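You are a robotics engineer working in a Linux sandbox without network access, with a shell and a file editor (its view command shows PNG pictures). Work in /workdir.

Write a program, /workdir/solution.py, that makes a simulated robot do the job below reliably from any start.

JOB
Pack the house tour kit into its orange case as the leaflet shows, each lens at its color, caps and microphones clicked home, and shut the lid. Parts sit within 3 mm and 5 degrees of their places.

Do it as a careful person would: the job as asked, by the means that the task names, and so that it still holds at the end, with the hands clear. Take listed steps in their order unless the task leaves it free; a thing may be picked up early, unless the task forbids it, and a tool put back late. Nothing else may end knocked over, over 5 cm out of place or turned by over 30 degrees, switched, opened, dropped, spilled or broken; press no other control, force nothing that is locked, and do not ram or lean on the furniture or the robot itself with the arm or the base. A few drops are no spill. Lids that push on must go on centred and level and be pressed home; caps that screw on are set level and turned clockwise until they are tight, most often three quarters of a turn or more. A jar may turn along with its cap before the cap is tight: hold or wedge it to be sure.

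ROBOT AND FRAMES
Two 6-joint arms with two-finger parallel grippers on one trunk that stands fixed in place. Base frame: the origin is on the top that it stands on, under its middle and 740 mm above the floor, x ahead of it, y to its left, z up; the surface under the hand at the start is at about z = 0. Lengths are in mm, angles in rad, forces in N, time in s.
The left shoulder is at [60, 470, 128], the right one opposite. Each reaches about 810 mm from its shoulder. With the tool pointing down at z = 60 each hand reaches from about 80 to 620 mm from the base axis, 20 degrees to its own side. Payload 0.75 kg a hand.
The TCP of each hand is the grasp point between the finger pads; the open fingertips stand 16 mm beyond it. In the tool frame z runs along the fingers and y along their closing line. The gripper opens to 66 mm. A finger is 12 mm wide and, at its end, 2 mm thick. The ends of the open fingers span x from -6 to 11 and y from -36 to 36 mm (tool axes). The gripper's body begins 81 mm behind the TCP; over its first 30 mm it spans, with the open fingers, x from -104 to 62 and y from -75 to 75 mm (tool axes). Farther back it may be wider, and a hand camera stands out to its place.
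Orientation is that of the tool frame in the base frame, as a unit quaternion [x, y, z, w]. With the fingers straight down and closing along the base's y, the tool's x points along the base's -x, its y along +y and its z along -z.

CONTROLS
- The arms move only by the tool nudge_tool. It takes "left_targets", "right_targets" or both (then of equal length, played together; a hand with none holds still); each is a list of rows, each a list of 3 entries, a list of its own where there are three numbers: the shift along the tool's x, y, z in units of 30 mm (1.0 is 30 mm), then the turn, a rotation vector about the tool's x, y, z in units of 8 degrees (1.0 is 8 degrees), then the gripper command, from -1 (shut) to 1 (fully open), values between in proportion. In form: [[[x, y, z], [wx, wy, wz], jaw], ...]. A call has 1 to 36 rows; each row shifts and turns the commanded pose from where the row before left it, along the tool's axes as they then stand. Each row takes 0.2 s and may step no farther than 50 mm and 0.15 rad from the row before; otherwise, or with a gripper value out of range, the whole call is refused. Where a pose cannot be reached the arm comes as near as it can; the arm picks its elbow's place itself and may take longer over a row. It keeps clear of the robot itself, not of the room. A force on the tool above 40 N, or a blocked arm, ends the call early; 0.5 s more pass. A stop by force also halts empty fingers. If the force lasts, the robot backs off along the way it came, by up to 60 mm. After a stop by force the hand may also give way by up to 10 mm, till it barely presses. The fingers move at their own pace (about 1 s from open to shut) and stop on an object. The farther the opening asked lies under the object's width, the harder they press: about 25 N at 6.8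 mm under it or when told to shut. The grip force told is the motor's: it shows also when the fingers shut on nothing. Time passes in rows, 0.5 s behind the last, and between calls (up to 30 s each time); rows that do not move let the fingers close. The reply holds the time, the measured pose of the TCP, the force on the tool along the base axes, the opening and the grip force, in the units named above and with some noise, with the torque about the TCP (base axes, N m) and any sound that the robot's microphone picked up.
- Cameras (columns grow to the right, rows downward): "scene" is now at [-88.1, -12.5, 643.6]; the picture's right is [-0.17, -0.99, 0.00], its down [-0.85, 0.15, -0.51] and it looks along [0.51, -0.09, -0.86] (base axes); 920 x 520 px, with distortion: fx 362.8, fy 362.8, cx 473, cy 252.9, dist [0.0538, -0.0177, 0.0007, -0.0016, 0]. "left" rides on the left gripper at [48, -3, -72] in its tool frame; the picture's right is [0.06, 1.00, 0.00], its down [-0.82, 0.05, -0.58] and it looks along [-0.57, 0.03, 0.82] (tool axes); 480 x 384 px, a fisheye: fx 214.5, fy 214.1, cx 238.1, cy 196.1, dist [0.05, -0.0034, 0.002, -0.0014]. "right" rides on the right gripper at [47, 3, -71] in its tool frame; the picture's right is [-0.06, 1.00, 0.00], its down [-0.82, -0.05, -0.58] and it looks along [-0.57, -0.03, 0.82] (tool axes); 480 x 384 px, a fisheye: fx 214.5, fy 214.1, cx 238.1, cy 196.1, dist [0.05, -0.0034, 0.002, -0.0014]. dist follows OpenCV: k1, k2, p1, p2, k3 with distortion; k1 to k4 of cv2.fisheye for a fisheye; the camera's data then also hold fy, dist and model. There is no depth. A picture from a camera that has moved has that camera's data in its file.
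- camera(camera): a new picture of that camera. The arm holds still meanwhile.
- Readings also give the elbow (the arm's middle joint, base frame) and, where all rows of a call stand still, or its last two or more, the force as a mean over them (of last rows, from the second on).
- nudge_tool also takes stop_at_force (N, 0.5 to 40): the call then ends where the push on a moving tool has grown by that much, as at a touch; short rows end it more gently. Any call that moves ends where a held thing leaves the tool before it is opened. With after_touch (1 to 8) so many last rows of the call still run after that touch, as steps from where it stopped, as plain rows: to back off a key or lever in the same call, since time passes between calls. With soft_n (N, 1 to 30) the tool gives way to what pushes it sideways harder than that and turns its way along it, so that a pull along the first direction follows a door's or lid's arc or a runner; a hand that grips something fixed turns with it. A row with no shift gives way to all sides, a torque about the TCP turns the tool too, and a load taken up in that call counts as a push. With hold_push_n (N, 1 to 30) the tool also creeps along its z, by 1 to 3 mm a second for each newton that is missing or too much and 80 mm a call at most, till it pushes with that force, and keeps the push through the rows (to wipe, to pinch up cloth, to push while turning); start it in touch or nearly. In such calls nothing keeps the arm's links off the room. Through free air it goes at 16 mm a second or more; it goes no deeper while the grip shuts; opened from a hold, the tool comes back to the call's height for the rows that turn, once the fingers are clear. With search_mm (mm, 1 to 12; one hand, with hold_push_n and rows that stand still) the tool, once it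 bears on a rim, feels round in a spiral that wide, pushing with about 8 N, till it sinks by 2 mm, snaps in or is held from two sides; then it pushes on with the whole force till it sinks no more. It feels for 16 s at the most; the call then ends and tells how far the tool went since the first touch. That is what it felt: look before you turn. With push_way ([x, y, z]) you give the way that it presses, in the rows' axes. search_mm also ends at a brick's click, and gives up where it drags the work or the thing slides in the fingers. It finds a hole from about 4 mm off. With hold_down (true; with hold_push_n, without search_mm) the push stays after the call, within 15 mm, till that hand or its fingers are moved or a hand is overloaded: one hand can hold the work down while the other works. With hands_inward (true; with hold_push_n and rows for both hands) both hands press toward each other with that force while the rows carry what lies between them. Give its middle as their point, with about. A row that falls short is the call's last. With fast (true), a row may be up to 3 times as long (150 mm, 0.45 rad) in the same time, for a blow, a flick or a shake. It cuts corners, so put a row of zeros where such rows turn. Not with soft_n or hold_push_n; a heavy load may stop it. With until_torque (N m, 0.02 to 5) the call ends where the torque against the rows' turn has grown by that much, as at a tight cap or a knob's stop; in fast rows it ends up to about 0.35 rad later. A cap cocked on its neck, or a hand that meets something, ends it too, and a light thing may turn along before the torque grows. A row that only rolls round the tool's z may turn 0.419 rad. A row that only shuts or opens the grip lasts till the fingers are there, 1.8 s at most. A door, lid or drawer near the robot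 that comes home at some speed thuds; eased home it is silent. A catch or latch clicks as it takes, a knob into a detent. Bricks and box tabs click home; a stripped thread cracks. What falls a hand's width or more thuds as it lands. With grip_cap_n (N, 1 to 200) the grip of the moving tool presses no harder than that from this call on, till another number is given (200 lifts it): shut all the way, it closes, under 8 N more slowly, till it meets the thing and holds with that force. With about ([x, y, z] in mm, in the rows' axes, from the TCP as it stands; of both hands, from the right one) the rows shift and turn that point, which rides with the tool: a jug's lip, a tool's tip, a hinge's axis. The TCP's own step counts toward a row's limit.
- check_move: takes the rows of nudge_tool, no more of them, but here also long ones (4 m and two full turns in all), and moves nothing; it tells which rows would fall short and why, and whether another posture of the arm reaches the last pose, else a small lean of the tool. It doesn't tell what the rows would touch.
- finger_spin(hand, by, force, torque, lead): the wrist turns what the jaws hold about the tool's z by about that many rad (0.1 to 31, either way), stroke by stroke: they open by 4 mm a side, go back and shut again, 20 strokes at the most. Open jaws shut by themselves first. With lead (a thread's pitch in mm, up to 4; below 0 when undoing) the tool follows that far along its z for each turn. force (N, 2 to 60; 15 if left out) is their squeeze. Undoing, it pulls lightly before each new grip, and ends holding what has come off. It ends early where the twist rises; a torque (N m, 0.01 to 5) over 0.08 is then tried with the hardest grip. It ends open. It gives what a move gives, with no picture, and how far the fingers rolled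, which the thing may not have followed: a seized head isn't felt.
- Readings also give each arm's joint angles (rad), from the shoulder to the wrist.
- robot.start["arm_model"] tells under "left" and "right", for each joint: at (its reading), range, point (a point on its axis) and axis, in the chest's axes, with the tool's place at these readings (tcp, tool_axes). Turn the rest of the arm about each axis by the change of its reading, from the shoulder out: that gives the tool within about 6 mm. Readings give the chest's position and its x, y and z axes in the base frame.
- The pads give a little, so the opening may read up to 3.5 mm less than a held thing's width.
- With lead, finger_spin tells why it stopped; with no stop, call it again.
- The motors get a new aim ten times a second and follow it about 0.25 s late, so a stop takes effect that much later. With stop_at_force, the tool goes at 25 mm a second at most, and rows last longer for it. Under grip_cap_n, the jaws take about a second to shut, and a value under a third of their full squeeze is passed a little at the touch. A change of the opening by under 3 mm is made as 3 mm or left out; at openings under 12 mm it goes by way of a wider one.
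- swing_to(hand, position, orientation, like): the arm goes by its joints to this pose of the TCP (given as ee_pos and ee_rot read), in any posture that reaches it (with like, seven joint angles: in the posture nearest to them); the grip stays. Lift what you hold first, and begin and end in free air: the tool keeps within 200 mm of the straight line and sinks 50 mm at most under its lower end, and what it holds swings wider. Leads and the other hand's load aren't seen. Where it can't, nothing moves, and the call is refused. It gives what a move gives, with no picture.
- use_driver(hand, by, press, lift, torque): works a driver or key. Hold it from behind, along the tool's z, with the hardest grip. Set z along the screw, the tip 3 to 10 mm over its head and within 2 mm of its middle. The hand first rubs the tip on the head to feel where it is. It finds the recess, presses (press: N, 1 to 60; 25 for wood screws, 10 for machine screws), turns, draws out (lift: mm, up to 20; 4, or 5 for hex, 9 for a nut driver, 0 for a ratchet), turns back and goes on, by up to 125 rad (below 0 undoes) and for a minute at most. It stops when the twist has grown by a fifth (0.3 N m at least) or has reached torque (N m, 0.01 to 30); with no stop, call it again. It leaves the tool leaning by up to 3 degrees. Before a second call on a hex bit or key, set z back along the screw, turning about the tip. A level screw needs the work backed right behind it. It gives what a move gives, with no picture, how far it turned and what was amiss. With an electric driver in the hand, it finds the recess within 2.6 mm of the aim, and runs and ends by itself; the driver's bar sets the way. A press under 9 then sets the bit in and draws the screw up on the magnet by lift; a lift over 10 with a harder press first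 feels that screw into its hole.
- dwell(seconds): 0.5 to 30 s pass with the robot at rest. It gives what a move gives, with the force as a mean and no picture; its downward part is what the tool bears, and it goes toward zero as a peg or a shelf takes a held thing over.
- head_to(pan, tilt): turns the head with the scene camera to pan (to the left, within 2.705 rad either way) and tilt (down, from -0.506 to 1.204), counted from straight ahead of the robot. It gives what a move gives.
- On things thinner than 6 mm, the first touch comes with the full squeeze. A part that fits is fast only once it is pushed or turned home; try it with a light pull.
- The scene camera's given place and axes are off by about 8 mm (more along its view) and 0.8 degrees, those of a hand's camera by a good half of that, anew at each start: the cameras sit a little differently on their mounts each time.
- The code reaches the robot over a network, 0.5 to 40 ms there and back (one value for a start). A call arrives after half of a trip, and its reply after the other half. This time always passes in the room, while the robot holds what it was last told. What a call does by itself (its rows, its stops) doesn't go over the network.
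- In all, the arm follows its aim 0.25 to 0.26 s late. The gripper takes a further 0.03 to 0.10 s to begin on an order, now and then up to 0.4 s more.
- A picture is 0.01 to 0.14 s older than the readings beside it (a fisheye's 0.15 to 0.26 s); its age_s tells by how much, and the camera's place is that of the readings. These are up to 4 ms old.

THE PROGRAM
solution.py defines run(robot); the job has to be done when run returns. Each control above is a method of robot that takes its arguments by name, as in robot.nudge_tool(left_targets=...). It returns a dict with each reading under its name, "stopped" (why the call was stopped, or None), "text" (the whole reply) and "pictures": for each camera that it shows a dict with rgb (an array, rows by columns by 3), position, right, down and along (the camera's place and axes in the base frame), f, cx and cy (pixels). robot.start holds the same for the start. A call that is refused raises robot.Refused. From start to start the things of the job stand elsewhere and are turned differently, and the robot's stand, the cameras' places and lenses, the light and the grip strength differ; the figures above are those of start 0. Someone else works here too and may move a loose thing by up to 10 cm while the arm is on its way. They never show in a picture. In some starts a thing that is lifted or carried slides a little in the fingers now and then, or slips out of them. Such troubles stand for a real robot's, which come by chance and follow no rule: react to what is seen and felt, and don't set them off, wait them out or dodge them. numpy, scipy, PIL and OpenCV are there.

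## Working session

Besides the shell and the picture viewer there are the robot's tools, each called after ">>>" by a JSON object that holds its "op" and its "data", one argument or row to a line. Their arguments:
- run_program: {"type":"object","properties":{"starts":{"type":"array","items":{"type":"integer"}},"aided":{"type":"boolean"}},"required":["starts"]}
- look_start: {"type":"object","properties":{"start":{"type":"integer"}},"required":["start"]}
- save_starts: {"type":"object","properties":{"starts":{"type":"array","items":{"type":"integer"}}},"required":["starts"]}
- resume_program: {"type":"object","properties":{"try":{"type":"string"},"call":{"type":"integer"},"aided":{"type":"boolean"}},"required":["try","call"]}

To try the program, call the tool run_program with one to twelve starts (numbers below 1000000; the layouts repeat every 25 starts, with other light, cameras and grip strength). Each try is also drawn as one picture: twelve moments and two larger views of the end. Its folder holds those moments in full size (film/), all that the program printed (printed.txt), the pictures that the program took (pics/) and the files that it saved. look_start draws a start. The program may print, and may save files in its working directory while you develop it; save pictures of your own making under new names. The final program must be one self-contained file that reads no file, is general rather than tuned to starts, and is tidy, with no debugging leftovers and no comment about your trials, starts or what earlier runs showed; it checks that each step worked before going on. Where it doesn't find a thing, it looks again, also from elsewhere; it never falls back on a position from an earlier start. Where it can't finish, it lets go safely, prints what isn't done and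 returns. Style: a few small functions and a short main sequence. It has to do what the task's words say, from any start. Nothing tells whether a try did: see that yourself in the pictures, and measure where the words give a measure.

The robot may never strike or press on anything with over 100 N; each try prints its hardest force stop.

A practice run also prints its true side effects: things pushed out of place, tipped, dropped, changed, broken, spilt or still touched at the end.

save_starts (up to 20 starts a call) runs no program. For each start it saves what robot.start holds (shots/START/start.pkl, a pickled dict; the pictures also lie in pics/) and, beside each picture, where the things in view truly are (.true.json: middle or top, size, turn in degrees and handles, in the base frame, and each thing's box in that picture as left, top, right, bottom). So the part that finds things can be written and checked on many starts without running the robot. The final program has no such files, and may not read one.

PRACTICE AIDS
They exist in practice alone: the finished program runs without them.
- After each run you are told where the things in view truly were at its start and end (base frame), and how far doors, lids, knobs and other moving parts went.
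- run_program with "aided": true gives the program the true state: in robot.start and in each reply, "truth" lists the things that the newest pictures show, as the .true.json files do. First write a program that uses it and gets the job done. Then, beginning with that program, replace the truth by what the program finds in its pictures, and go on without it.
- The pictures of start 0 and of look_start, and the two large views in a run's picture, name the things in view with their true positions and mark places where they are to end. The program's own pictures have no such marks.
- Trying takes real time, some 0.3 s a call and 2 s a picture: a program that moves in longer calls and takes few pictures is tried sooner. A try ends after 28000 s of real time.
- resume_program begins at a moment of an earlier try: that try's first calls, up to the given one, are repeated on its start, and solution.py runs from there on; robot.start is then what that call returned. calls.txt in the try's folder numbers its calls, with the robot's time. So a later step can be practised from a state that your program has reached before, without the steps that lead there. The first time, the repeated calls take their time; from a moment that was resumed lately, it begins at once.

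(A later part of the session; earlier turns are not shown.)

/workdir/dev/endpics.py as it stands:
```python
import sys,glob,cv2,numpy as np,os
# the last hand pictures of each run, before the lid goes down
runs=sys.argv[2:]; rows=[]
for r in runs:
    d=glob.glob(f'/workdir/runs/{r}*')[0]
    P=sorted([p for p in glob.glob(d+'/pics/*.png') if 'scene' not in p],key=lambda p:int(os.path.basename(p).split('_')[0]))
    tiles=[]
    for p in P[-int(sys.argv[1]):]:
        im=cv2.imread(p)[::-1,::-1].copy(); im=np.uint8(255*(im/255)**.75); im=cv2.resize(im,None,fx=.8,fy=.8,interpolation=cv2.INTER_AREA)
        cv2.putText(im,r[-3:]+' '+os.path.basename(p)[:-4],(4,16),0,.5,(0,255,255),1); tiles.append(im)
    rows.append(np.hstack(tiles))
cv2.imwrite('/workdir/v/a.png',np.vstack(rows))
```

View /workdir/v/a.png

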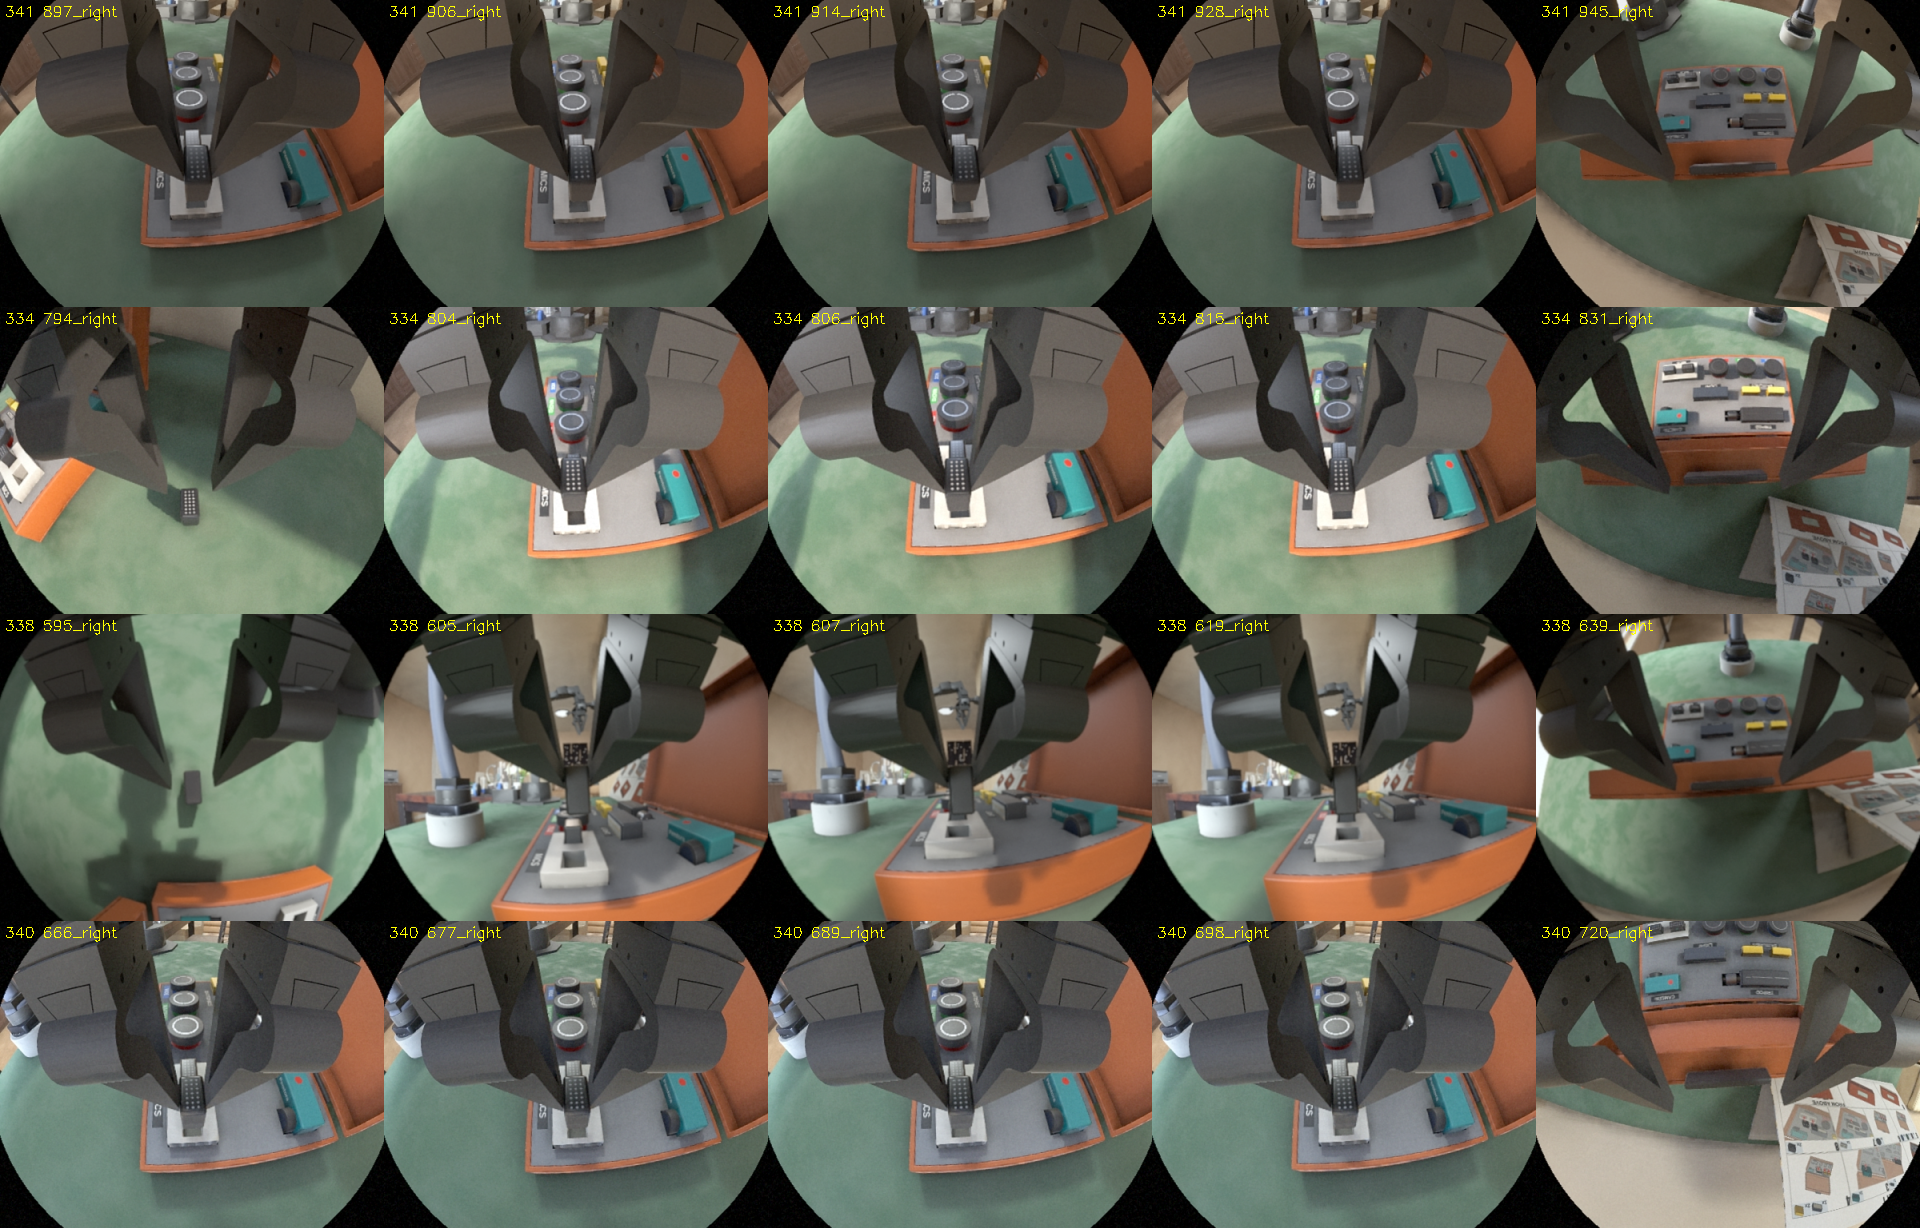

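View /workdir/runs/033_start341/film.png

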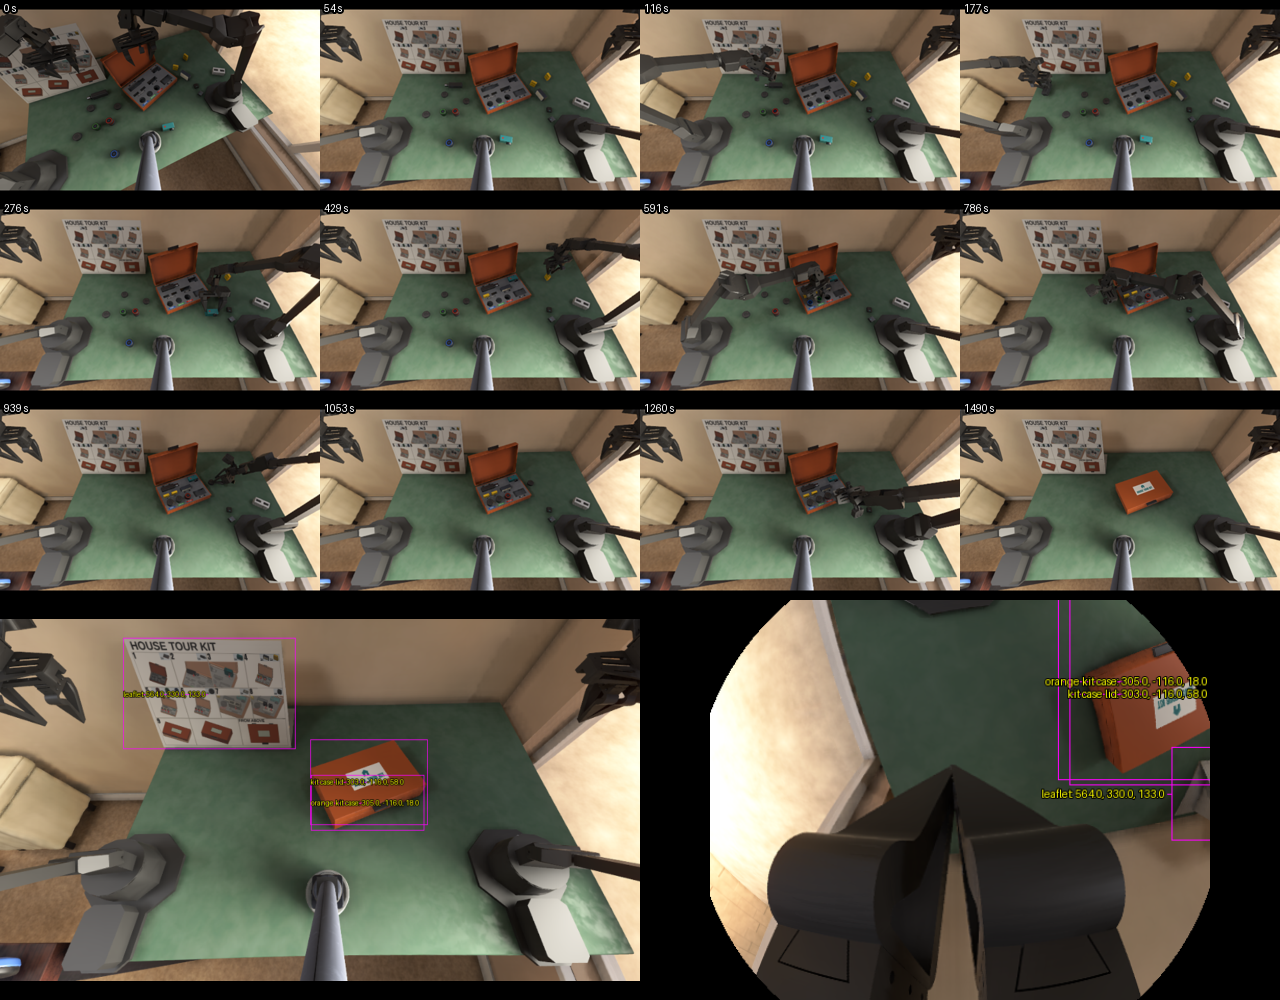

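```bash
cd /workdir; python3 dev/endpics.py 3 033_start327 033_start331 033_start339 033_start346; cp v/a.png v/b.png
cat > dev/finals.py <<'EOF'
import sys,glob,cv2,numpy as np
T=[]
for d in sorted(glob.glob(f'/workdir/runs/{sys.argv[1]}_*')):
    im=cv2.resize(cv2.imread(sorted(glob.glob(d+'/film/*.png'))[-1]),(560,316),interpolation=cv2.INTER_AREA); im=np.uint8(255*(im/255)**.8)
    cv2.putText(im,d[-3:],(4,20),0,.7,(0,255,255),2); T.append(im)
while len(T)%3: T.append(T[0]*0)
cv2.imwrite('/workdir/v/a.png',np.vstack([np.hstack(T[i:i+3]) for i in range(0,len(T),3)]))
EOF
python3 dev/finals.py 033
```

```text
(no output)
```

View /workdir/v/b.png

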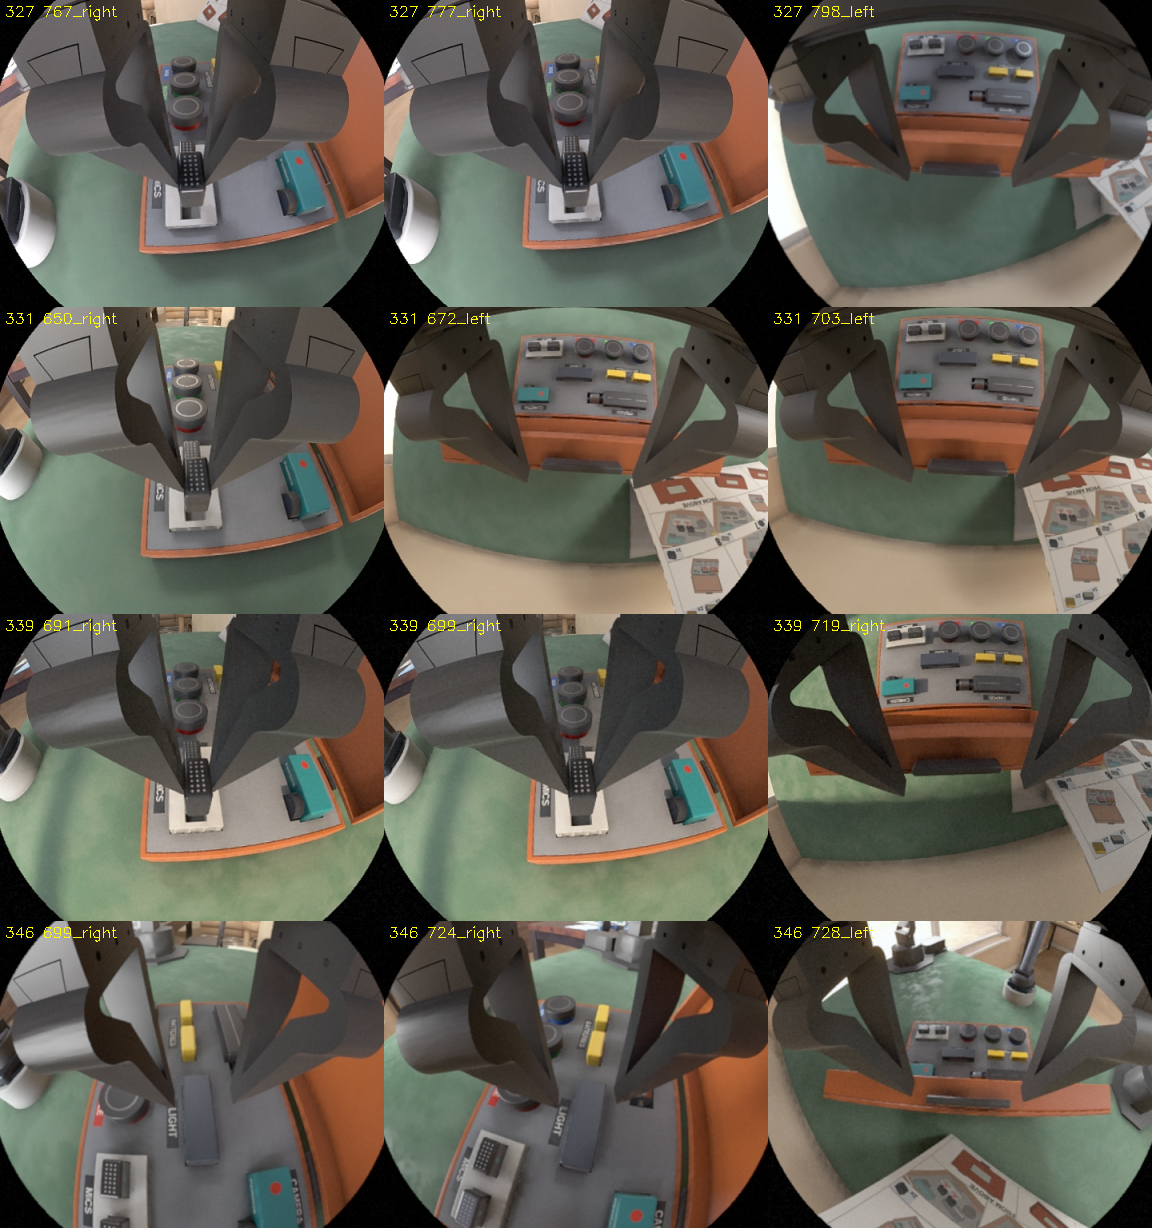

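View /workdir/v/a.png

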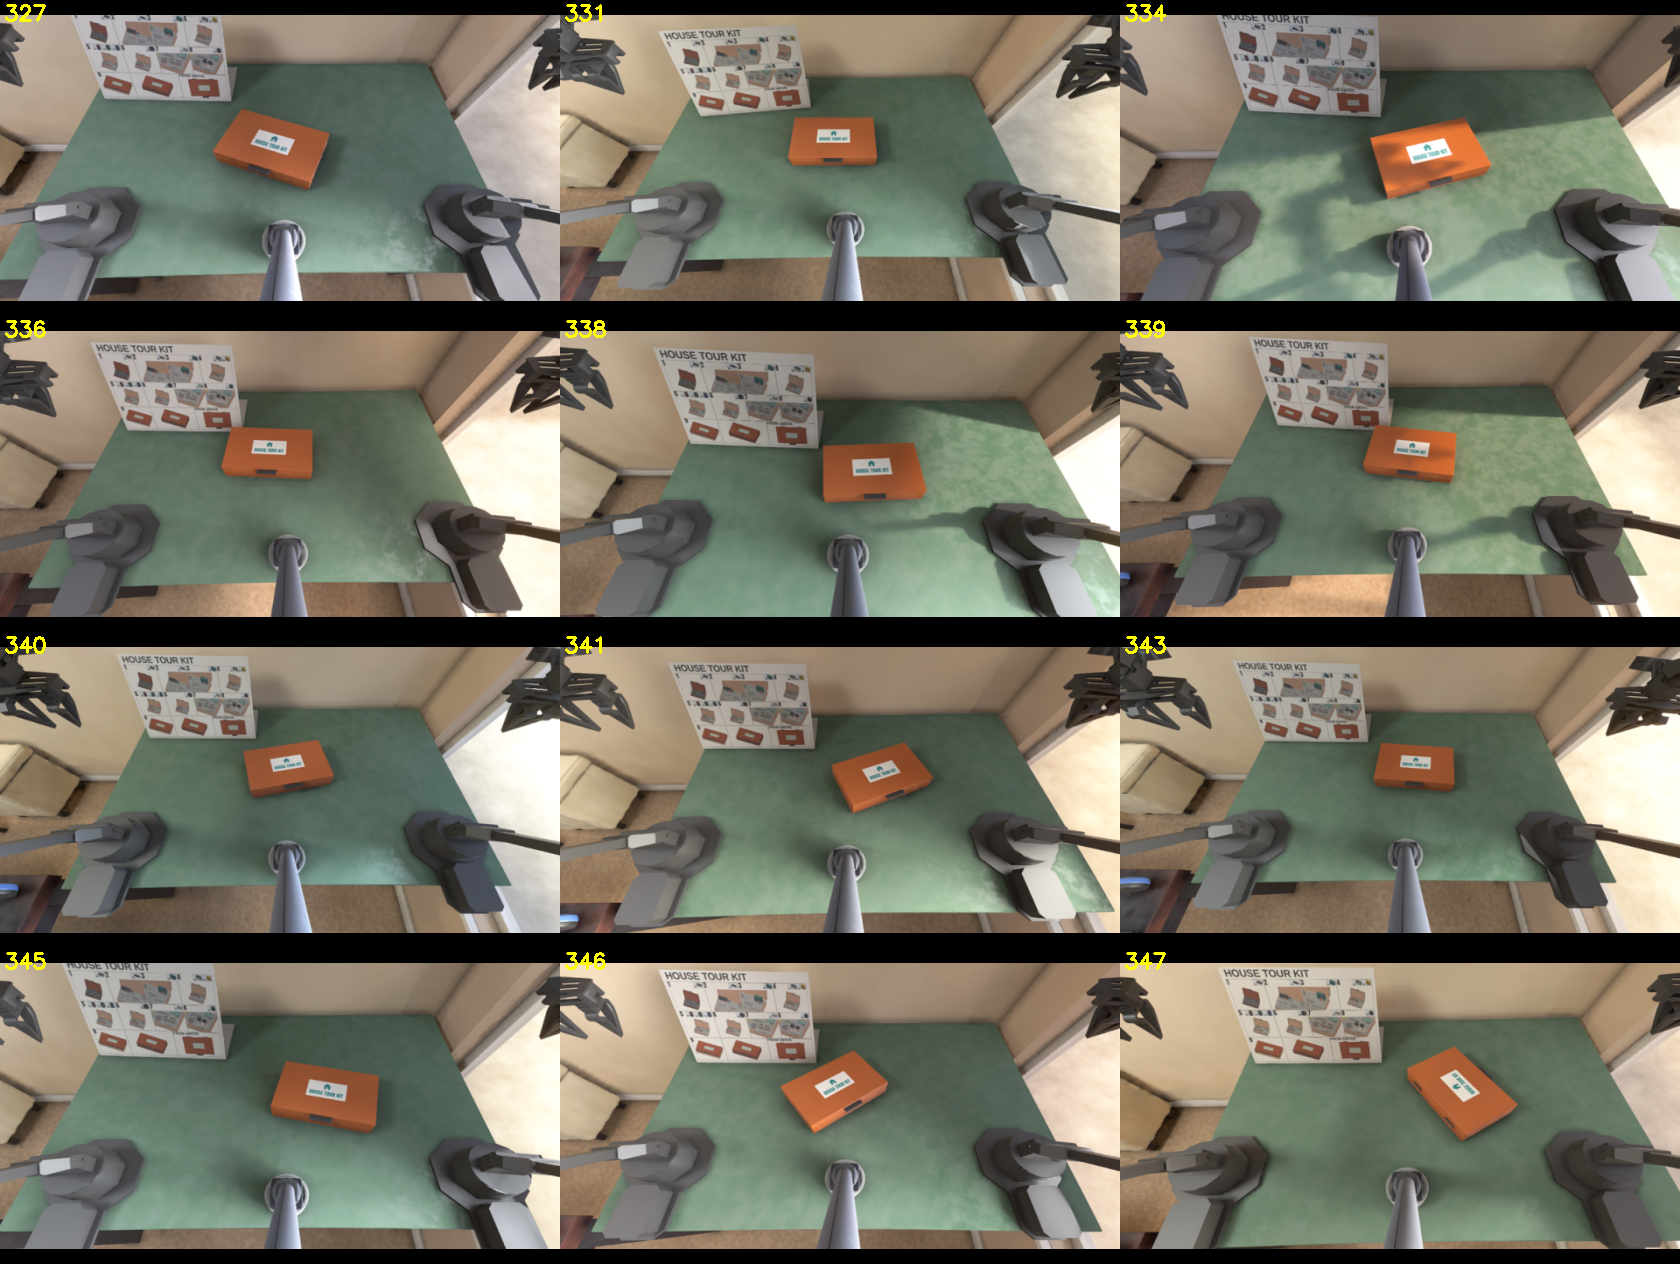

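>>> {"op": "run_program", "data": {
  "starts": [349,350,351,353,354,355,357,358,360,362,367,369]
}}

```text
start 349: the program ran to its end; ended at 1431 s after 891 calls; force stops 0; side effects: none; picture: runs/034_start349/film.png
truly, at the start (base frame, mm): orange kit case middle [306.0, -9.0, 18.0], turned -6.0 degrees; blue lens middle [237.0, 144.0, 17.0], turned -152.0 degrees; green lens middle [201.0, 345.0, 15.0], turned -103.0 degrees; red lens middle [120.0, 157.0, 21.0], turned 167.0 degrees; microphone charger middle [406.0, -440.0, 13.0], turned -33.0 degrees; camera battery middle [105.0, -301.0, 20.0], turned 49.0 degrees; camera battery middle [561.0, -115.0, 20.0], turned -45.0 degrees; video light middle [429.0, -348.0, 21.0], turned -126.0 degrees; tour camera middle [395.0, -220.0, 21.0], turned -72.0 degrees; folded tripod middle [431.0, 315.0, 14.0], turned 104.0 degrees; lens cap middle [334.0, 152.0, 6.0], turned -90.0 degrees; lens cap middle [295.0, 296.0, 6.0], turned -78.0 degrees; lens cap middle [413.0, 428.0, 6.0], turned 114.0 degrees; clip microphone middle [240.0, -190.0, 7.0], turned 88.0 degrees; clip microphone middle [282.0, -353.0, 7.0], turned 151.0 degrees; kit case lid middle [320.0, 129.0, 122.0], turned to 105.0 degrees (shut 0.0, open 105.0)
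truly, at the end (base frame, mm): orange kit case middle [363.0, -114.0, 18.0], turned -18.0 degrees; green lens middle [301.0, -143.0, 37.0], turned -17.0 degrees; red lens middle [353.0, -161.0, 31.0], turned 105.0 degrees; microphone charger middle [429.0, -187.0, 33.0], turned -18.0 degrees; camera battery middle [312.0, -92.0, 31.0], turned -18.0 degrees; video light middle [387.0, -114.0, 31.0], turned -18.0 degrees; tour camera middle [468.0, -98.0, 31.0], turned -18.0 degrees; folded tripod middle [322.0, -45.0, 34.0], turned -18.0 degrees; lens cap middle [353.0, -161.0, 50.0], turned -149.0 degrees; lens cap middle [248.0, -125.0, 50.0], turned -34.0 degrees; lens cap middle [301.0, -143.0, 50.0], turned 109.0 degrees; clip microphone middle [411.0, -180.0, 46.0], turned 162.0 degrees; clip microphone middle [447.0, -193.0, 46.0], turned 162.0 degrees; leaflet middle [585.0, 349.0, 133.0], turned -94.0 degrees
truly, parts that move: kit case lid turns from 0 (shut) to 105 (open) degrees: 105 at the start, -0 to 105 on the way, -0 at the end
Setback: the cap does not sit in its place.
Setback: no hand can get at the cap.

start 350: the program ran to its end; ended at 1083 s after 678 calls; force stops 0; side effects: none; picture: runs/034_start350/film.png
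truly, at the start (base frame, mm): orange kit case middle [257.0, -64.0, 18.0], turned -89.0 degrees; blue lens middle [77.0, 221.0, 17.0], turned -167.0 degrees; green lens middle [131.0, 344.0, 15.0], turned 86.0 degrees; red lens middle [224.0, 192.0, 21.0], turned -6.0 degrees; microphone charger middle [244.0, -308.0, 13.0], turned 169.0 degrees; camera battery middle [337.0, -239.0, 20.0], turned -170.0 degrees; camera battery middle [414.0, -237.0, 20.0], turned -173.0 degrees; video light middle [351.0, -333.0, 21.0], turned -143.0 degrees; tour camera middle [255.0, -518.0, 21.0], turned -170.0 degrees; folded tripod middle [366.0, 188.0, 14.0], turned -90.0 degrees; lens cap middle [254.0, 128.0, 6.0], turned -163.0 degrees; lens cap middle [289.0, 243.0, 6.0], turned -128.0 degrees; lens cap middle [351.0, 307.0, 6.0], turned -1.0 degrees; clip microphone middle [58.0, -293.0, 7.0], turned -52.0 degrees; clip microphone middle [93.0, -351.0, 7.0], turned -8.0 degrees; kit case lid middle [395.0, -61.0, 122.0], turned to 105.0 degrees (shut 0.0, open 105.0)
truly, at the end (base frame, mm): orange kit case middle [257.0, -64.0, 18.0], turned -89.0 degrees; blue lens middle [207.0, 39.0, 35.0], turned 164.0 degrees; microphone charger middle [210.0, -150.0, 33.0], turned -89.0 degrees; camera battery middle [258.0, 42.0, 31.0], turned -89.0 degrees; camera battery middle [260.0, -8.0, 31.0], turned 91.0 degrees; video light middle [265.0, -86.0, 31.0], turned -89.0 degrees; tour camera middle [307.0, -158.0, 31.0], turned -88.0 degrees; folded tripod middle [308.0, -3.0, 34.0], turned -89.0 degrees; lens cap middle [209.0, -71.0, 50.0], turned -58.0 degrees; lens cap middle [208.0, -16.0, 50.0], turned -67.0 degrees; lens cap middle [207.0, 39.0, 50.0], turned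 -91.0 degrees; leaflet middle [496.0, 306.0, 133.0], turned -90.0 degrees
truly, parts that move: kit case lid turns from 0 (shut) to 105 (open) degrees: 105 at the start, -0 to 105 on the way, -0 at the end

start 351: the program ran to its end; ended at 1188 s after 749 calls; force stops 0; side effects: none; picture: runs/034_start351/film.png
truly, at the start (base frame, mm): orange kit case middle [339.0, -28.0, 18.0], turned -88.0 degrees; blue lens middle [259.0, 257.0, 17.0], turned -23.0 degrees; green lens middle [120.0, 277.0, 15.0], turned -126.0 degrees; red lens middle [204.0, 196.0, 21.0], turned -124.0 degrees; camera battery middle [432.0, -335.0, 20.0], turned -36.0 degrees; camera battery middle [261.0, -230.0, 20.0], turned -41.0 degrees; video light middle [522.0, -258.0, 21.0], turned -52.0 degrees; tour camera middle [343.0, -227.0, 21.0], turned -121.0 degrees; folded tripod middle [434.0, 268.0, 14.0], turned -97.0 degrees; lens cap middle [184.0, 78.0, 6.0], turned -132.0 degrees; lens cap middle [364.0, 183.0, 6.0], turned -145.0 degrees; lens cap middle [218.0, 376.0, 6.0], turned 8.0 degrees; clip microphone middle [168.0, -224.0, 7.0], turned 158.0 degrees; clip microphone middle [165.0, -313.0, 7.0], turned -146.0 degrees; kit case lid middle [478.0, -24.0, 122.0], turned to 105.0 degrees (shut 0.0, open 105.0); leaflet middle [581.0, 297.0, 133.0], turned -88.0 degrees
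truly, at the end (base frame, mm): orange kit case middle [328.0, 61.0, 18.0], turned -72.0 degrees; microphone charger middle [308.0, -35.0, 33.0], turned -72.0 degrees; camera battery middle [299.0, 162.0, 31.0], turned 108.0 degrees; camera battery middle [315.0, 114.0, 31.0], turned -72.0 degrees; video light middle [342.0, 42.0, 31.0], turned -72.0 degrees; tour camera middle [402.0, -15.0, 31.0], turned -72.0 degrees; folded tripod middle [359.0, 134.0, 34.0], turned -72.0 degrees; lens cap middle [267.0, 93.0, 50.0], turned 156.0 degrees; lens cap middle [284.0, 40.0, 50.0], turned -173.0 degrees; lens cap middle [250.0, 145.0, 50.0], turned -50.0 degrees; clip microphone middle [302.0, -17.0, 46.0], turned 108.0 degrees; clip microphone middle [314.0, -53.0, 46.0], turned -72.0 degrees; leaflet middle [581.0, 297.0, 133.0], turned -88.0 degrees
truly, parts that move: kit case lid turns from 0 (shut) to 105 (open) degrees: 105 at the start, -0 to 105 on the way, -0 at the end

start 353: the program ran to its end; ended at 1120 s after 712 calls; force stops 0; side effects: none; picture: runs/034_start353/film.png
truly, at the start (base frame, mm): orange kit case middle [393.0, 11.0, 18.0], turned -10.0 degrees; blue lens middle [237.0, 244.0, 17.0], turned -138.0 degrees; green lens middle [385.0, 347.0, 15.0], turned 39.0 degrees; red lens middle [163.0, 105.0, 21.0], turned -164.0 degrees; microphone charger middle [358.0, -254.0, 13.0], turned 87.0 degrees; camera battery middle [100.0, -151.0, 20.0], turned 134.0 degrees; camera battery middle [194.0, -135.0, 20.0], turned -136.0 degrees; video light middle [552.0, -162.0, 21.0], turned 142.0 degrees; tour camera middle [400.0, -398.0, 21.0], turned 28.0 degrees; folded tripod middle [424.0, 220.0, 14.0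], turned -59.0 degrees; lens cap middle [282.0, 172.0, 6.0], turned -90.0 degrees; lens cap middle [343.0, 218.0, 6.0], turned -101.0 degrees; lens cap middle [207.0, 357.0, 6.0], turned 11.0 degrees; clip microphone middle [184.0, -203.0, 7.0], turned -10.0 degrees; clip microphone middle [132.0, -230.0, 7.0], turned -31.0 degrees; kit case lid middle [417.0, 148.0, 122.0], turned to 105.0 degrees (shut 0.0, open 105.0)
truly, at the end (base frame, mm): orange kit case middle [387.0, -19.0, 18.0], turned -25.0 degrees; blue lens middle [271.0, -18.0, 35.0], turned -133.0 degrees; microphone charger middle [443.0, -99.0, 33.0], turned -25.0 degrees; camera battery middle [339.0, 8.0, 31.0], turned -25.0 degrees; camera battery middle [293.0, 29.0, 31.0], turned 155.0 degrees; video light middle [410.0, -21.0, 31.0], turned -26.0 degrees; tour camera middle [493.0, -16.0, 31.0], turned -25.0 degrees; folded tripod middle [353.0, 53.0, 34.0], turned -25.0 degrees; lens cap middle [371.0, -65.0, 50.0], turned -40.0 degrees; lens cap middle [321.0, -42.0, 50.0], turned -21.0 degrees; lens cap middle [271.0, -18.0, 50.0], turned 16.0 degrees; leaflet middle [603.0, 368.0, 133.0], turned -92.0 degrees
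truly, parts that move: kit case lid turns from 0 (shut) to 105 (open) degrees: 105 at the start, -0 to 105 on the way, -0 at the end

start 354: the program ran to its end; ended at 1187 s after 732 calls; force stops 0; side effects: none; picture: runs/034_start354/film.png
truly, at the start (base frame, mm): orange kit case middle [206.0, 29.0, 18.0], turned -80.0 degrees; blue lens middle [163.0, 222.0, 17.0], turned -100.0 degrees; green lens middle [205.0, 414.0, 15.0], turned -97.0 degrees; red lens middle [20.0, 106.0, 21.0], turned -176.0 degrees; microphone charger middle [284.0, -369.0, 13.0], turned 14.0 degrees; camera battery middle [201.0, -304.0, 20.0], turned -144.0 degrees; camera battery middle [171.0, -191.0, 20.0], turned 47.0 degrees; video light middle [505.0, -188.0, 21.0], turned -147.0 degrees; tour camera middle [382.0, -106.0, 21.0], turned -74.0 degrees; folded tripod middle [373.0, 395.0, 14.0], turned 88.0 degrees; lens cap middle [396.0, 151.0, 6.0], turned 58.0 degrees; lens cap middle [231.0, 328.0, 6.0], turned 16.0 degrees; lens cap middle [274.0, 471.0, 6.0], turned 44.0 degrees; clip microphone middle [379.0, -240.0, 7.0], turned 10.0 degrees; clip microphone middle [74.0, -339.0, 7.0], turned 5.0 degrees; leaflet middle [547.0, 396.0, 133.0], turned -91.0 degrees
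truly, at the end (base frame, mm): orange kit case middle [290.0, 63.0, 18.0], turned -46.0 degrees; leaflet middle [547.0, 396.0, 133.0], turned -91.0 degrees
truly, parts that move: kit case lid turns from 0 (shut) to 105 (open) degrees: 105 at the start, -0 to 105 on the way, -0 at the end

start 355: the program ran to its end; ended at 1054 s after 683 calls; force stops 0; side effects: none; picture: runs/034_start355/film.png
truly, at the start (base frame, mm): orange kit case middle [351.0, 3.0, 18.0], turned -159.0 degrees; blue lens middle [283.0, 183.0, 17.0], turned 1.0 degrees; green lens middle [126.0, 291.0, 15.0], turned 110.0 degrees; red lens middle [207.0, 232.0, 21.0], turned -15.0 degrees; microphone charger middle [288.0, -245.0, 13.0], turned 24.0 degrees; camera battery middle [509.0, -352.0, 20.0], turned -121.0 degrees; video light middle [233.0, -461.0, 21.0], turned -178.0 degrees; tour camera middle [380.0, -443.0, 21.0], turned -25.0 degrees; folded tripod middle [421.0, 236.0, 14.0], turned -113.0 degrees; lens cap middle [340.0, 204.0, 6.0], turned -91.0 degrees; lens cap middle [289.0, 290.0, 6.0], turned -59.0 degrees; lens cap middle [364.0, 345.0, 6.0], turned -119.0 degrees; clip microphone middle [285.0, -380.0, 7.0], turned -151.0 degrees; clip microphone middle [133.0, -333.0, 7.0], turned 11.0 degrees; kit case lid middle [401.0, -127.0, 122.0], turned to 105.0 degrees (shut 0.0, open 105.0); leaflet middle [603.0, 369.0, 133.0], turned -87.0 degrees
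truly, at the end (base frame, mm): orange kit case middle [351.0, 4.0, 18.0], turned -159.0 degrees; leaflet middle [603.0, 369.0, 133.0], turned -87.0 degrees
truly, parts that move: kit case lid turns from 0 (shut) to 105 (open) degrees: 105 at the start, -0 to 105 on the way, -0 at the end

start 357: the program ran to its end; ended at 1176 s after 822 calls; force stops 0; side effects: none; picture: runs/034_start357/film.png
truly, at the start (base frame, mm): orange kit case middle [345.0, 24.0, 18.0], turned -89.0 degrees; blue lens middle [76.0, 257.0, 17.0], turned 142.0 degrees; green lens middle [158.0, 310.0, 15.0], turned -98.0 degrees; red lens middle [115.0, 121.0, 21.0], turned 171.0 degrees; microphone charger middle [338.0, -425.0, 13.0], turned -55.0 degrees; camera battery middle [487.0, -295.0, 20.0], turned -2.0 degrees; camera battery middle [212.0, -108.0, 20.0], turned -155.0 degrees; video light middle [249.0, -210.0, 21.0], turned -178.0 degrees; tour camera middle [325.0, -258.0, 21.0], turned -6.0 degrees; folded tripod middle [399.0, 384.0, 14.0], turned 85.0 degrees; lens cap middle [265.0, 220.0, 6.0], turned 173.0 degrees; lens cap middle [341.0, 288.0, 6.0], turned -72.0 degrees; lens cap middle [255.0, 389.0, 6.0], turned 15.0 degrees; clip microphone middle [132.0, -299.0, 7.0], turned -93.0 degrees; clip microphone middle [219.0, -400.0, 7.0], turned 100.0 degrees; leaflet middle [604.0, 307.0, 133.0], turned -90.0 degrees
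truly, at the end (base frame, mm): orange kit case middle [345.0, 24.0, 18.0], turned -89.0 degrees; blue lens middle [297.0, 128.0, 35.0], turned 66.0 degrees; green lens middle [297.0, 73.0, 37.0], turned -127.0 degrees; red lens middle [298.0, 18.0, 31.0], turned 81.0 degrees; microphone charger middle [299.0, -61.0, 33.0], turned 91.0 degrees; camera battery middle [349.0, 130.0, 31.0], turned 91.0 degrees; camera battery middle [349.0, 80.0, 31.0], turned 91.0 degrees; video light middle [354.0, 2.0, 31.0], turned -90.0 degrees; tour camera middle [394.0, -70.0, 31.0], turned -89.0 degrees; folded tripod middle [397.0, 85.0, 34.0], turned -89.0 degrees; lens cap middle [298.0, 18.0, 50.0], turned 160.0 degrees; lens cap middle [297.0, 73.0, 50.0], turned -102.0 degrees; lens cap middle [297.0, 128.0, 50.0], turned -29.0 degrees; clip microphone middle [298.0, -42.0, 46.0], turned -89.0 degrees; clip microphone middle [299.0, -80.0, 46.0], turned -89.0 degrees; leaflet middle [604.0, 307.0, 133.0], turned -90.0 degrees
truly, parts that move: kit case lid turns from 0 (shut) to 105 (open) degrees: 105 at the start, -0 to 105 on the way, -0 at the end
Setback: the grip missed the microphone.
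Setback: the microphone does not go in.

start 358: the program ran to its end; ended at 1102 s after 700 calls; force stops 0; side effects: none; picture: runs/034_start358/film.png
truly, at the start (base frame, mm): orange kit case middle [336.0, -91.0, 18.0], turned -98.0 degrees; blue lens middle [102.0, 131.0, 17.0], turned -156.0 degrees; green lens middle [141.0, 283.0, 15.0], turned 11.0 degrees; red lens middle [270.0, 102.0, 21.0], turned 57.0 degrees; microphone charger middle [112.0, -138.0, 13.0], turned -42.0 degrees; camera battery middle [116.0, -280.0, 20.0], turned 159.0 degrees; video light middle [391.0, -465.0, 21.0], turned -80.0 degrees; tour camera middle [537.0, -410.0, 21.0], turned 173.0 degrees; folded tripod middle [414.0, 183.0, 14.0], turned 1.0 degrees; lens cap middle [348.0, 122.0, 6.0], turned 15.0 degrees; lens cap middle [206.0, 197.0, 6.0], turned -169.0 degrees; lens cap middle [313.0, 299.0, 6.0], turned 162.0 degrees; clip microphone middle [355.0, -330.0, 7.0], turned 16.0 degrees; clip microphone middle [175.0, -366.0, 7.0], turned 56.0 degrees; kit case lid middle [473.0, -110.0, 122.0], turned to 105.0 degrees (shut 0.0, open 105.0); leaflet middle [585.0, 256.0, 133.0], turned -90.0 degrees
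truly, at the end (base frame, mm): orange kit case middle [263.0, -107.0, 18.0], turned -76.0 degrees; red lens middle [218.0, -124.0, 31.0], turned 86.0 degrees; microphone charger middle [237.0, -201.0, 33.0], turned 104.0 degrees; lens cap middle [218.0, -124.0, 50.0], turned -31.0 degrees; lens cap middle [205.0, -71.0, 50.0], turned -155.0 degrees; clip microphone middle [233.0, -182.0, 46.0], turned -76.0 degrees; leaflet middle [585.0, 256.0, 133.0], turned -90.0 degrees
truly, parts that move: kit case lid turns from 0 (shut) to 105 (open) degrees: 105 at the start, -0 to 105 on the way, -0 at the end

start 360: the program ran to its end; ended at 1051 s after 679 calls; force stops 0; side effects: none; picture: runs/034_start360/film.png
truly, at the start (base frame, mm): orange kit case middle [341.0, -35.0, 18.0], turned -79.0 degrees; blue lens middle [80.0, 191.0, 17.0], turned 120.0 degrees; green lens middle [228.0, 276.0, 15.0], turned -112.0 degrees; red lens middle [211.0, 204.0, 21.0], turned 75.0 degrees; microphone charger middle [443.0, -284.0, 13.0], turned -86.0 degrees; camera battery middle [93.0, -264.0, 20.0], turned 125.0 degrees; camera battery middle [249.0, -255.0, 20.0], turned 1.0 degrees; video light middle [334.0, -299.0, 21.0], turned -118.0 degrees; folded tripod middle [407.0, 216.0, 14.0], turned -72.0 degrees; lens cap middle [288.0, 180.0, 6.0], turned 155.0 degrees; lens cap middle [324.0, 271.0, 6.0], turned -87.0 degrees; lens cap middle [251.0, 395.0, 6.0], turned -25.0 degrees; clip microphone middle [107.0, -352.0, 7.0], turned 162.0 degrees; clip microphone middle [187.0, -425.0, 7.0], turned 44.0 degrees; kit case lid middle [477.0, -9.0, 122.0], turned to 105.0 degrees (shut 0.0, open 105.0); leaflet middle [599.0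, 348.0, 133.0], turned -89.0 degrees
truly, at the end (base frame, mm): orange kit case middle [254.0, -25.0, 18.0], turned -38.0 degrees; blue lens middle [142.0, 2.0, 35.0], turned 112.0 degrees; microphone charger middle [291.0, -115.0, 33.0], turned -39.0 degrees; camera battery middle [174.0, 44.0, 31.0], turned 142.0 degrees; camera battery middle [214.0, 13.0, 31.0], turned -38.0 degrees; video light middle [277.0, -32.0, 31.0], turned -39.0 degrees; folded tripod middle [240.0, 54.0, 34.0], turned -38.0 degrees; lens cap middle [229.0, -66.0, 50.0], turned 162.0 degrees; lens cap middle [186.0, -32.0, 50.0], turned -20.0 degrees; lens cap middle [142.0, 2.0, 50.0], turned 12.0 degrees; clip microphone middle [276.0, -103.0, 46.0], turned 141.0 degrees; leaflet middle [599.0, 348.0, 133.0], turned -89.0 degrees
truly, parts that move: kit case lid turns from 0 (shut) to 105 (open) degrees: 105 at the start, -0 to 105 on the way, -0 at the end

start 362: the program ran to its end; ended at 1070 s after 697 calls; force stops 0; side effects: none; picture: runs/034_start362/film.png
truly, at the start (base frame, mm): orange kit case middle [288.0, -49.0, 18.0], turned -89.0 degrees; blue lens middle [21.0, 116.0, 17.0], turned 82.0 degrees; green lens middle [74.0, 243.0, 15.0], turned -20.0 degrees; red lens middle [123.0, 102.0, 21.0], turned -127.0 degrees; microphone charger middle [285.0, -345.0, 13.0], turned 91.0 degrees; camera battery middle [-15.0, -219.0, 20.0], turned 20.0 degrees; video light middle [64.0, -203.0, 21.0], turned -60.0 degrees; tour camera middle [90.0, -90.0, 21.0], turned -125.0 degrees; folded tripod middle [361.0, 356.0, 14.0], turned 112.0 degrees; lens cap middle [404.0, 180.0, 6.0], turned -73.0 degrees; lens cap middle [230.0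, 245.0, 6.0], turned 11.0 degrees; lens cap middle [157.0, 211.0, 6.0], turned 41.0 degrees; clip microphone middle [186.0, -429.0, 7.0], turned -91.0 degrees; clip microphone middle [276.0, -458.0, 7.0], turned -165.0 degrees; kit case lid middle [426.0, -47.0, 122.0], turned to 105.0 degrees (shut 0.0, open 105.0); leaflet middle [553.0, 260.0, 133.0], turned -89.0 degrees
truly, at the end (base frame, mm): orange kit case middle [288.0, -49.0, 18.0], turned -89.0 degrees; blue lens middle [238.0, 55.0, 35.0], turned 128.0 degrees; microphone charger middle [241.0, -134.0, 33.0], turned 91.0 degrees; camera battery middle [290.0, 57.0, 31.0], turned -89.0 degrees; camera battery middle [291.0, 7.0, 31.0], turned 91.0 degrees; video light middle [296.0, -70.0, 31.0], turned -90.0 degrees; tour camera middle [337.0, -143.0, 31.0], turned -89.0 degrees; folded tripod middle [338.0, 13.0, 34.0], turned -89.0 degrees; lens cap middle [240.0, -55.0, 50.0], turned -148.0 degrees; lens cap middle [238.0, 55.0, 50.0], turned -3.0 degrees; lens cap middle [238.0, 0.0, 50.0], turned 56.0 degrees; leaflet middle [553.0, 260.0, 133.0], turned -89.0 degrees
truly, parts that move: kit case lid turns from 0 (shut) to 105 (open) degrees: 105 at the start, -0 to 105 on the way, -0 at the end

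start 367: the program ran to its end; ended at 1105 s after 716 calls; force stops 0; side effects: none; picture: runs/034_start367/film.png
truly, at the start (base frame, mm): orange kit case middle [346.0, -48.0, 18.0], turned -80.0 degrees; blue lens middle [252.0, 250.0, 17.0], turned 86.0 degrees; green lens middle [235.0, 399.0, 15.0], turned 37.0 degrees; red lens middle [188.0, 107.0, 21.0], turned 41.0 degrees; microphone charger middle [83.0, -135.0, 13.0], turned -36.0 degrees; camera battery middle [169.0, -217.0, 20.0], turned -163.0 degrees; video light middle [354.0, -368.0, 21.0], turned -169.0 degrees; tour camera middle [360.0, -296.0, 21.0], turned 97.0 degrees; folded tripod middle [420.0, 267.0, 14.0], turned 74.0 degrees; lens cap middle [321.0, 156.0, 6.0], turned -39.0 degrees; lens cap middle [324.0, 231.0, 6.0], turned 160.0 degrees; lens cap middle [395.0, 386.0, 6.0], turned -8.0 degrees; clip microphone middle [204.0, -268.0, 7.0], turned -178.0 degrees; clip microphone middle [272.0, -324.0, 7.0], turned 136.0 degrees; kit case lid middle [483.0, -25.0, 122.0], turned to 105.0 degrees (shut 0.0, open 105.0); leaflet middle [579.0, 346.0, 133.0], turned -89.0 degrees
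truly, at the end (base frame, mm): orange kit case middle [353.0, -48.0, 18.0], turned -70.0 degrees; microphone charger middle [337.0, -144.0, 33.0], turned 110.0 degrees; leaflet middle [579.0, 346.0, 133.0], turned -89.0 degrees
truly, parts that move: kit case lid turns from 0 (shut) to 105 (open) degrees: 105 at the start, -0 to 105 on the way, -0 at the end
Setback: the camera is not where it was seen.

start 369: the program ran to its end; ended at 1340 s after 815 calls; force stops 0; side effects: none; picture: runs/034_start369/film.png
truly, at the start (base frame, mm): orange kit case middle [227.0, 94.0, 18.0], turned -4.0 degrees; blue lens middle [115.0, 285.0, 17.0], turned -68.0 degrees; green lens middle [197.0, 274.0, 15.0], turned 144.0 degrees; red lens middle [24.0, 159.0, 21.0], turned 148.0 degrees; microphone charger middle [209.0, -423.0, 13.0], turned -57.0 degrees; camera battery middle [86.0, -330.0, 20.0], turned 10.0 degrees; camera battery middle [241.0, -39.0, 20.0], turned -33.0 degrees; video light middle [150.0, -195.0, 21.0], turned 155.0 degrees; tour camera middle [265.0, -170.0, 21.0], turned -110.0 degrees; folded tripod middle [349.0, 383.0, 14.0], turned 84.0 degrees; lens cap middle [265.0, 247.0, 6.0], turned -54.0 degrees; lens cap middle [346.0, 271.0, 6.0], turned 124.0 degrees; lens cap middle [261.0, 404.0, 6.0], turned -71.0 degrees; clip microphone middle [57.0, -238.0, 7.0], turned 172.0 degrees; clip microphone middle [340.0, -184.0, 7.0], turned 45.0 degrees; kit case lid middle [236.0, 232.0, 122.0], turned to 105.0 degrees (shut 0.0, open 105.0)
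truly, at the end (base frame, mm): orange kit case middle [255.0, -29.0, 18.0], turned 19.0 degrees; blue lens middle [172.0, -109.0, 35.0], turned -52.0 degrees; camera battery middle [202.0, -42.0, 31.0], turned -161.0 degrees; camera battery middle [155.0, -59.0, 31.0], turned 19.0 degrees; video light middle [274.0, -14.0, 31.0], turned 20.0 degrees; tour camera middle [329.0, 47.0, 31.0], turned 19.0 degrees; folded tripod middle [182.0, 1.0, 34.0], turned 19.0 degrees; lens cap middle [172.0, -109.0, 50.0], turned -4.0 degrees; lens cap middle [224.0, -91.0, 50.0], turned 9.0 degrees; lens cap middle [276.0, -73.0, 50.0], turned 24.0 degrees; clip microphone middle [334.0, -52.0, 46.0], turned -161.0 degrees; leaflet middle [537.0, 343.0, 133.0], turned -90.0 degrees
truly, parts that move: kit case lid turns from 0 (shut) to 105 (open) degrees: 105 at the start, -0 to 105 on the way, -0 at the end
```

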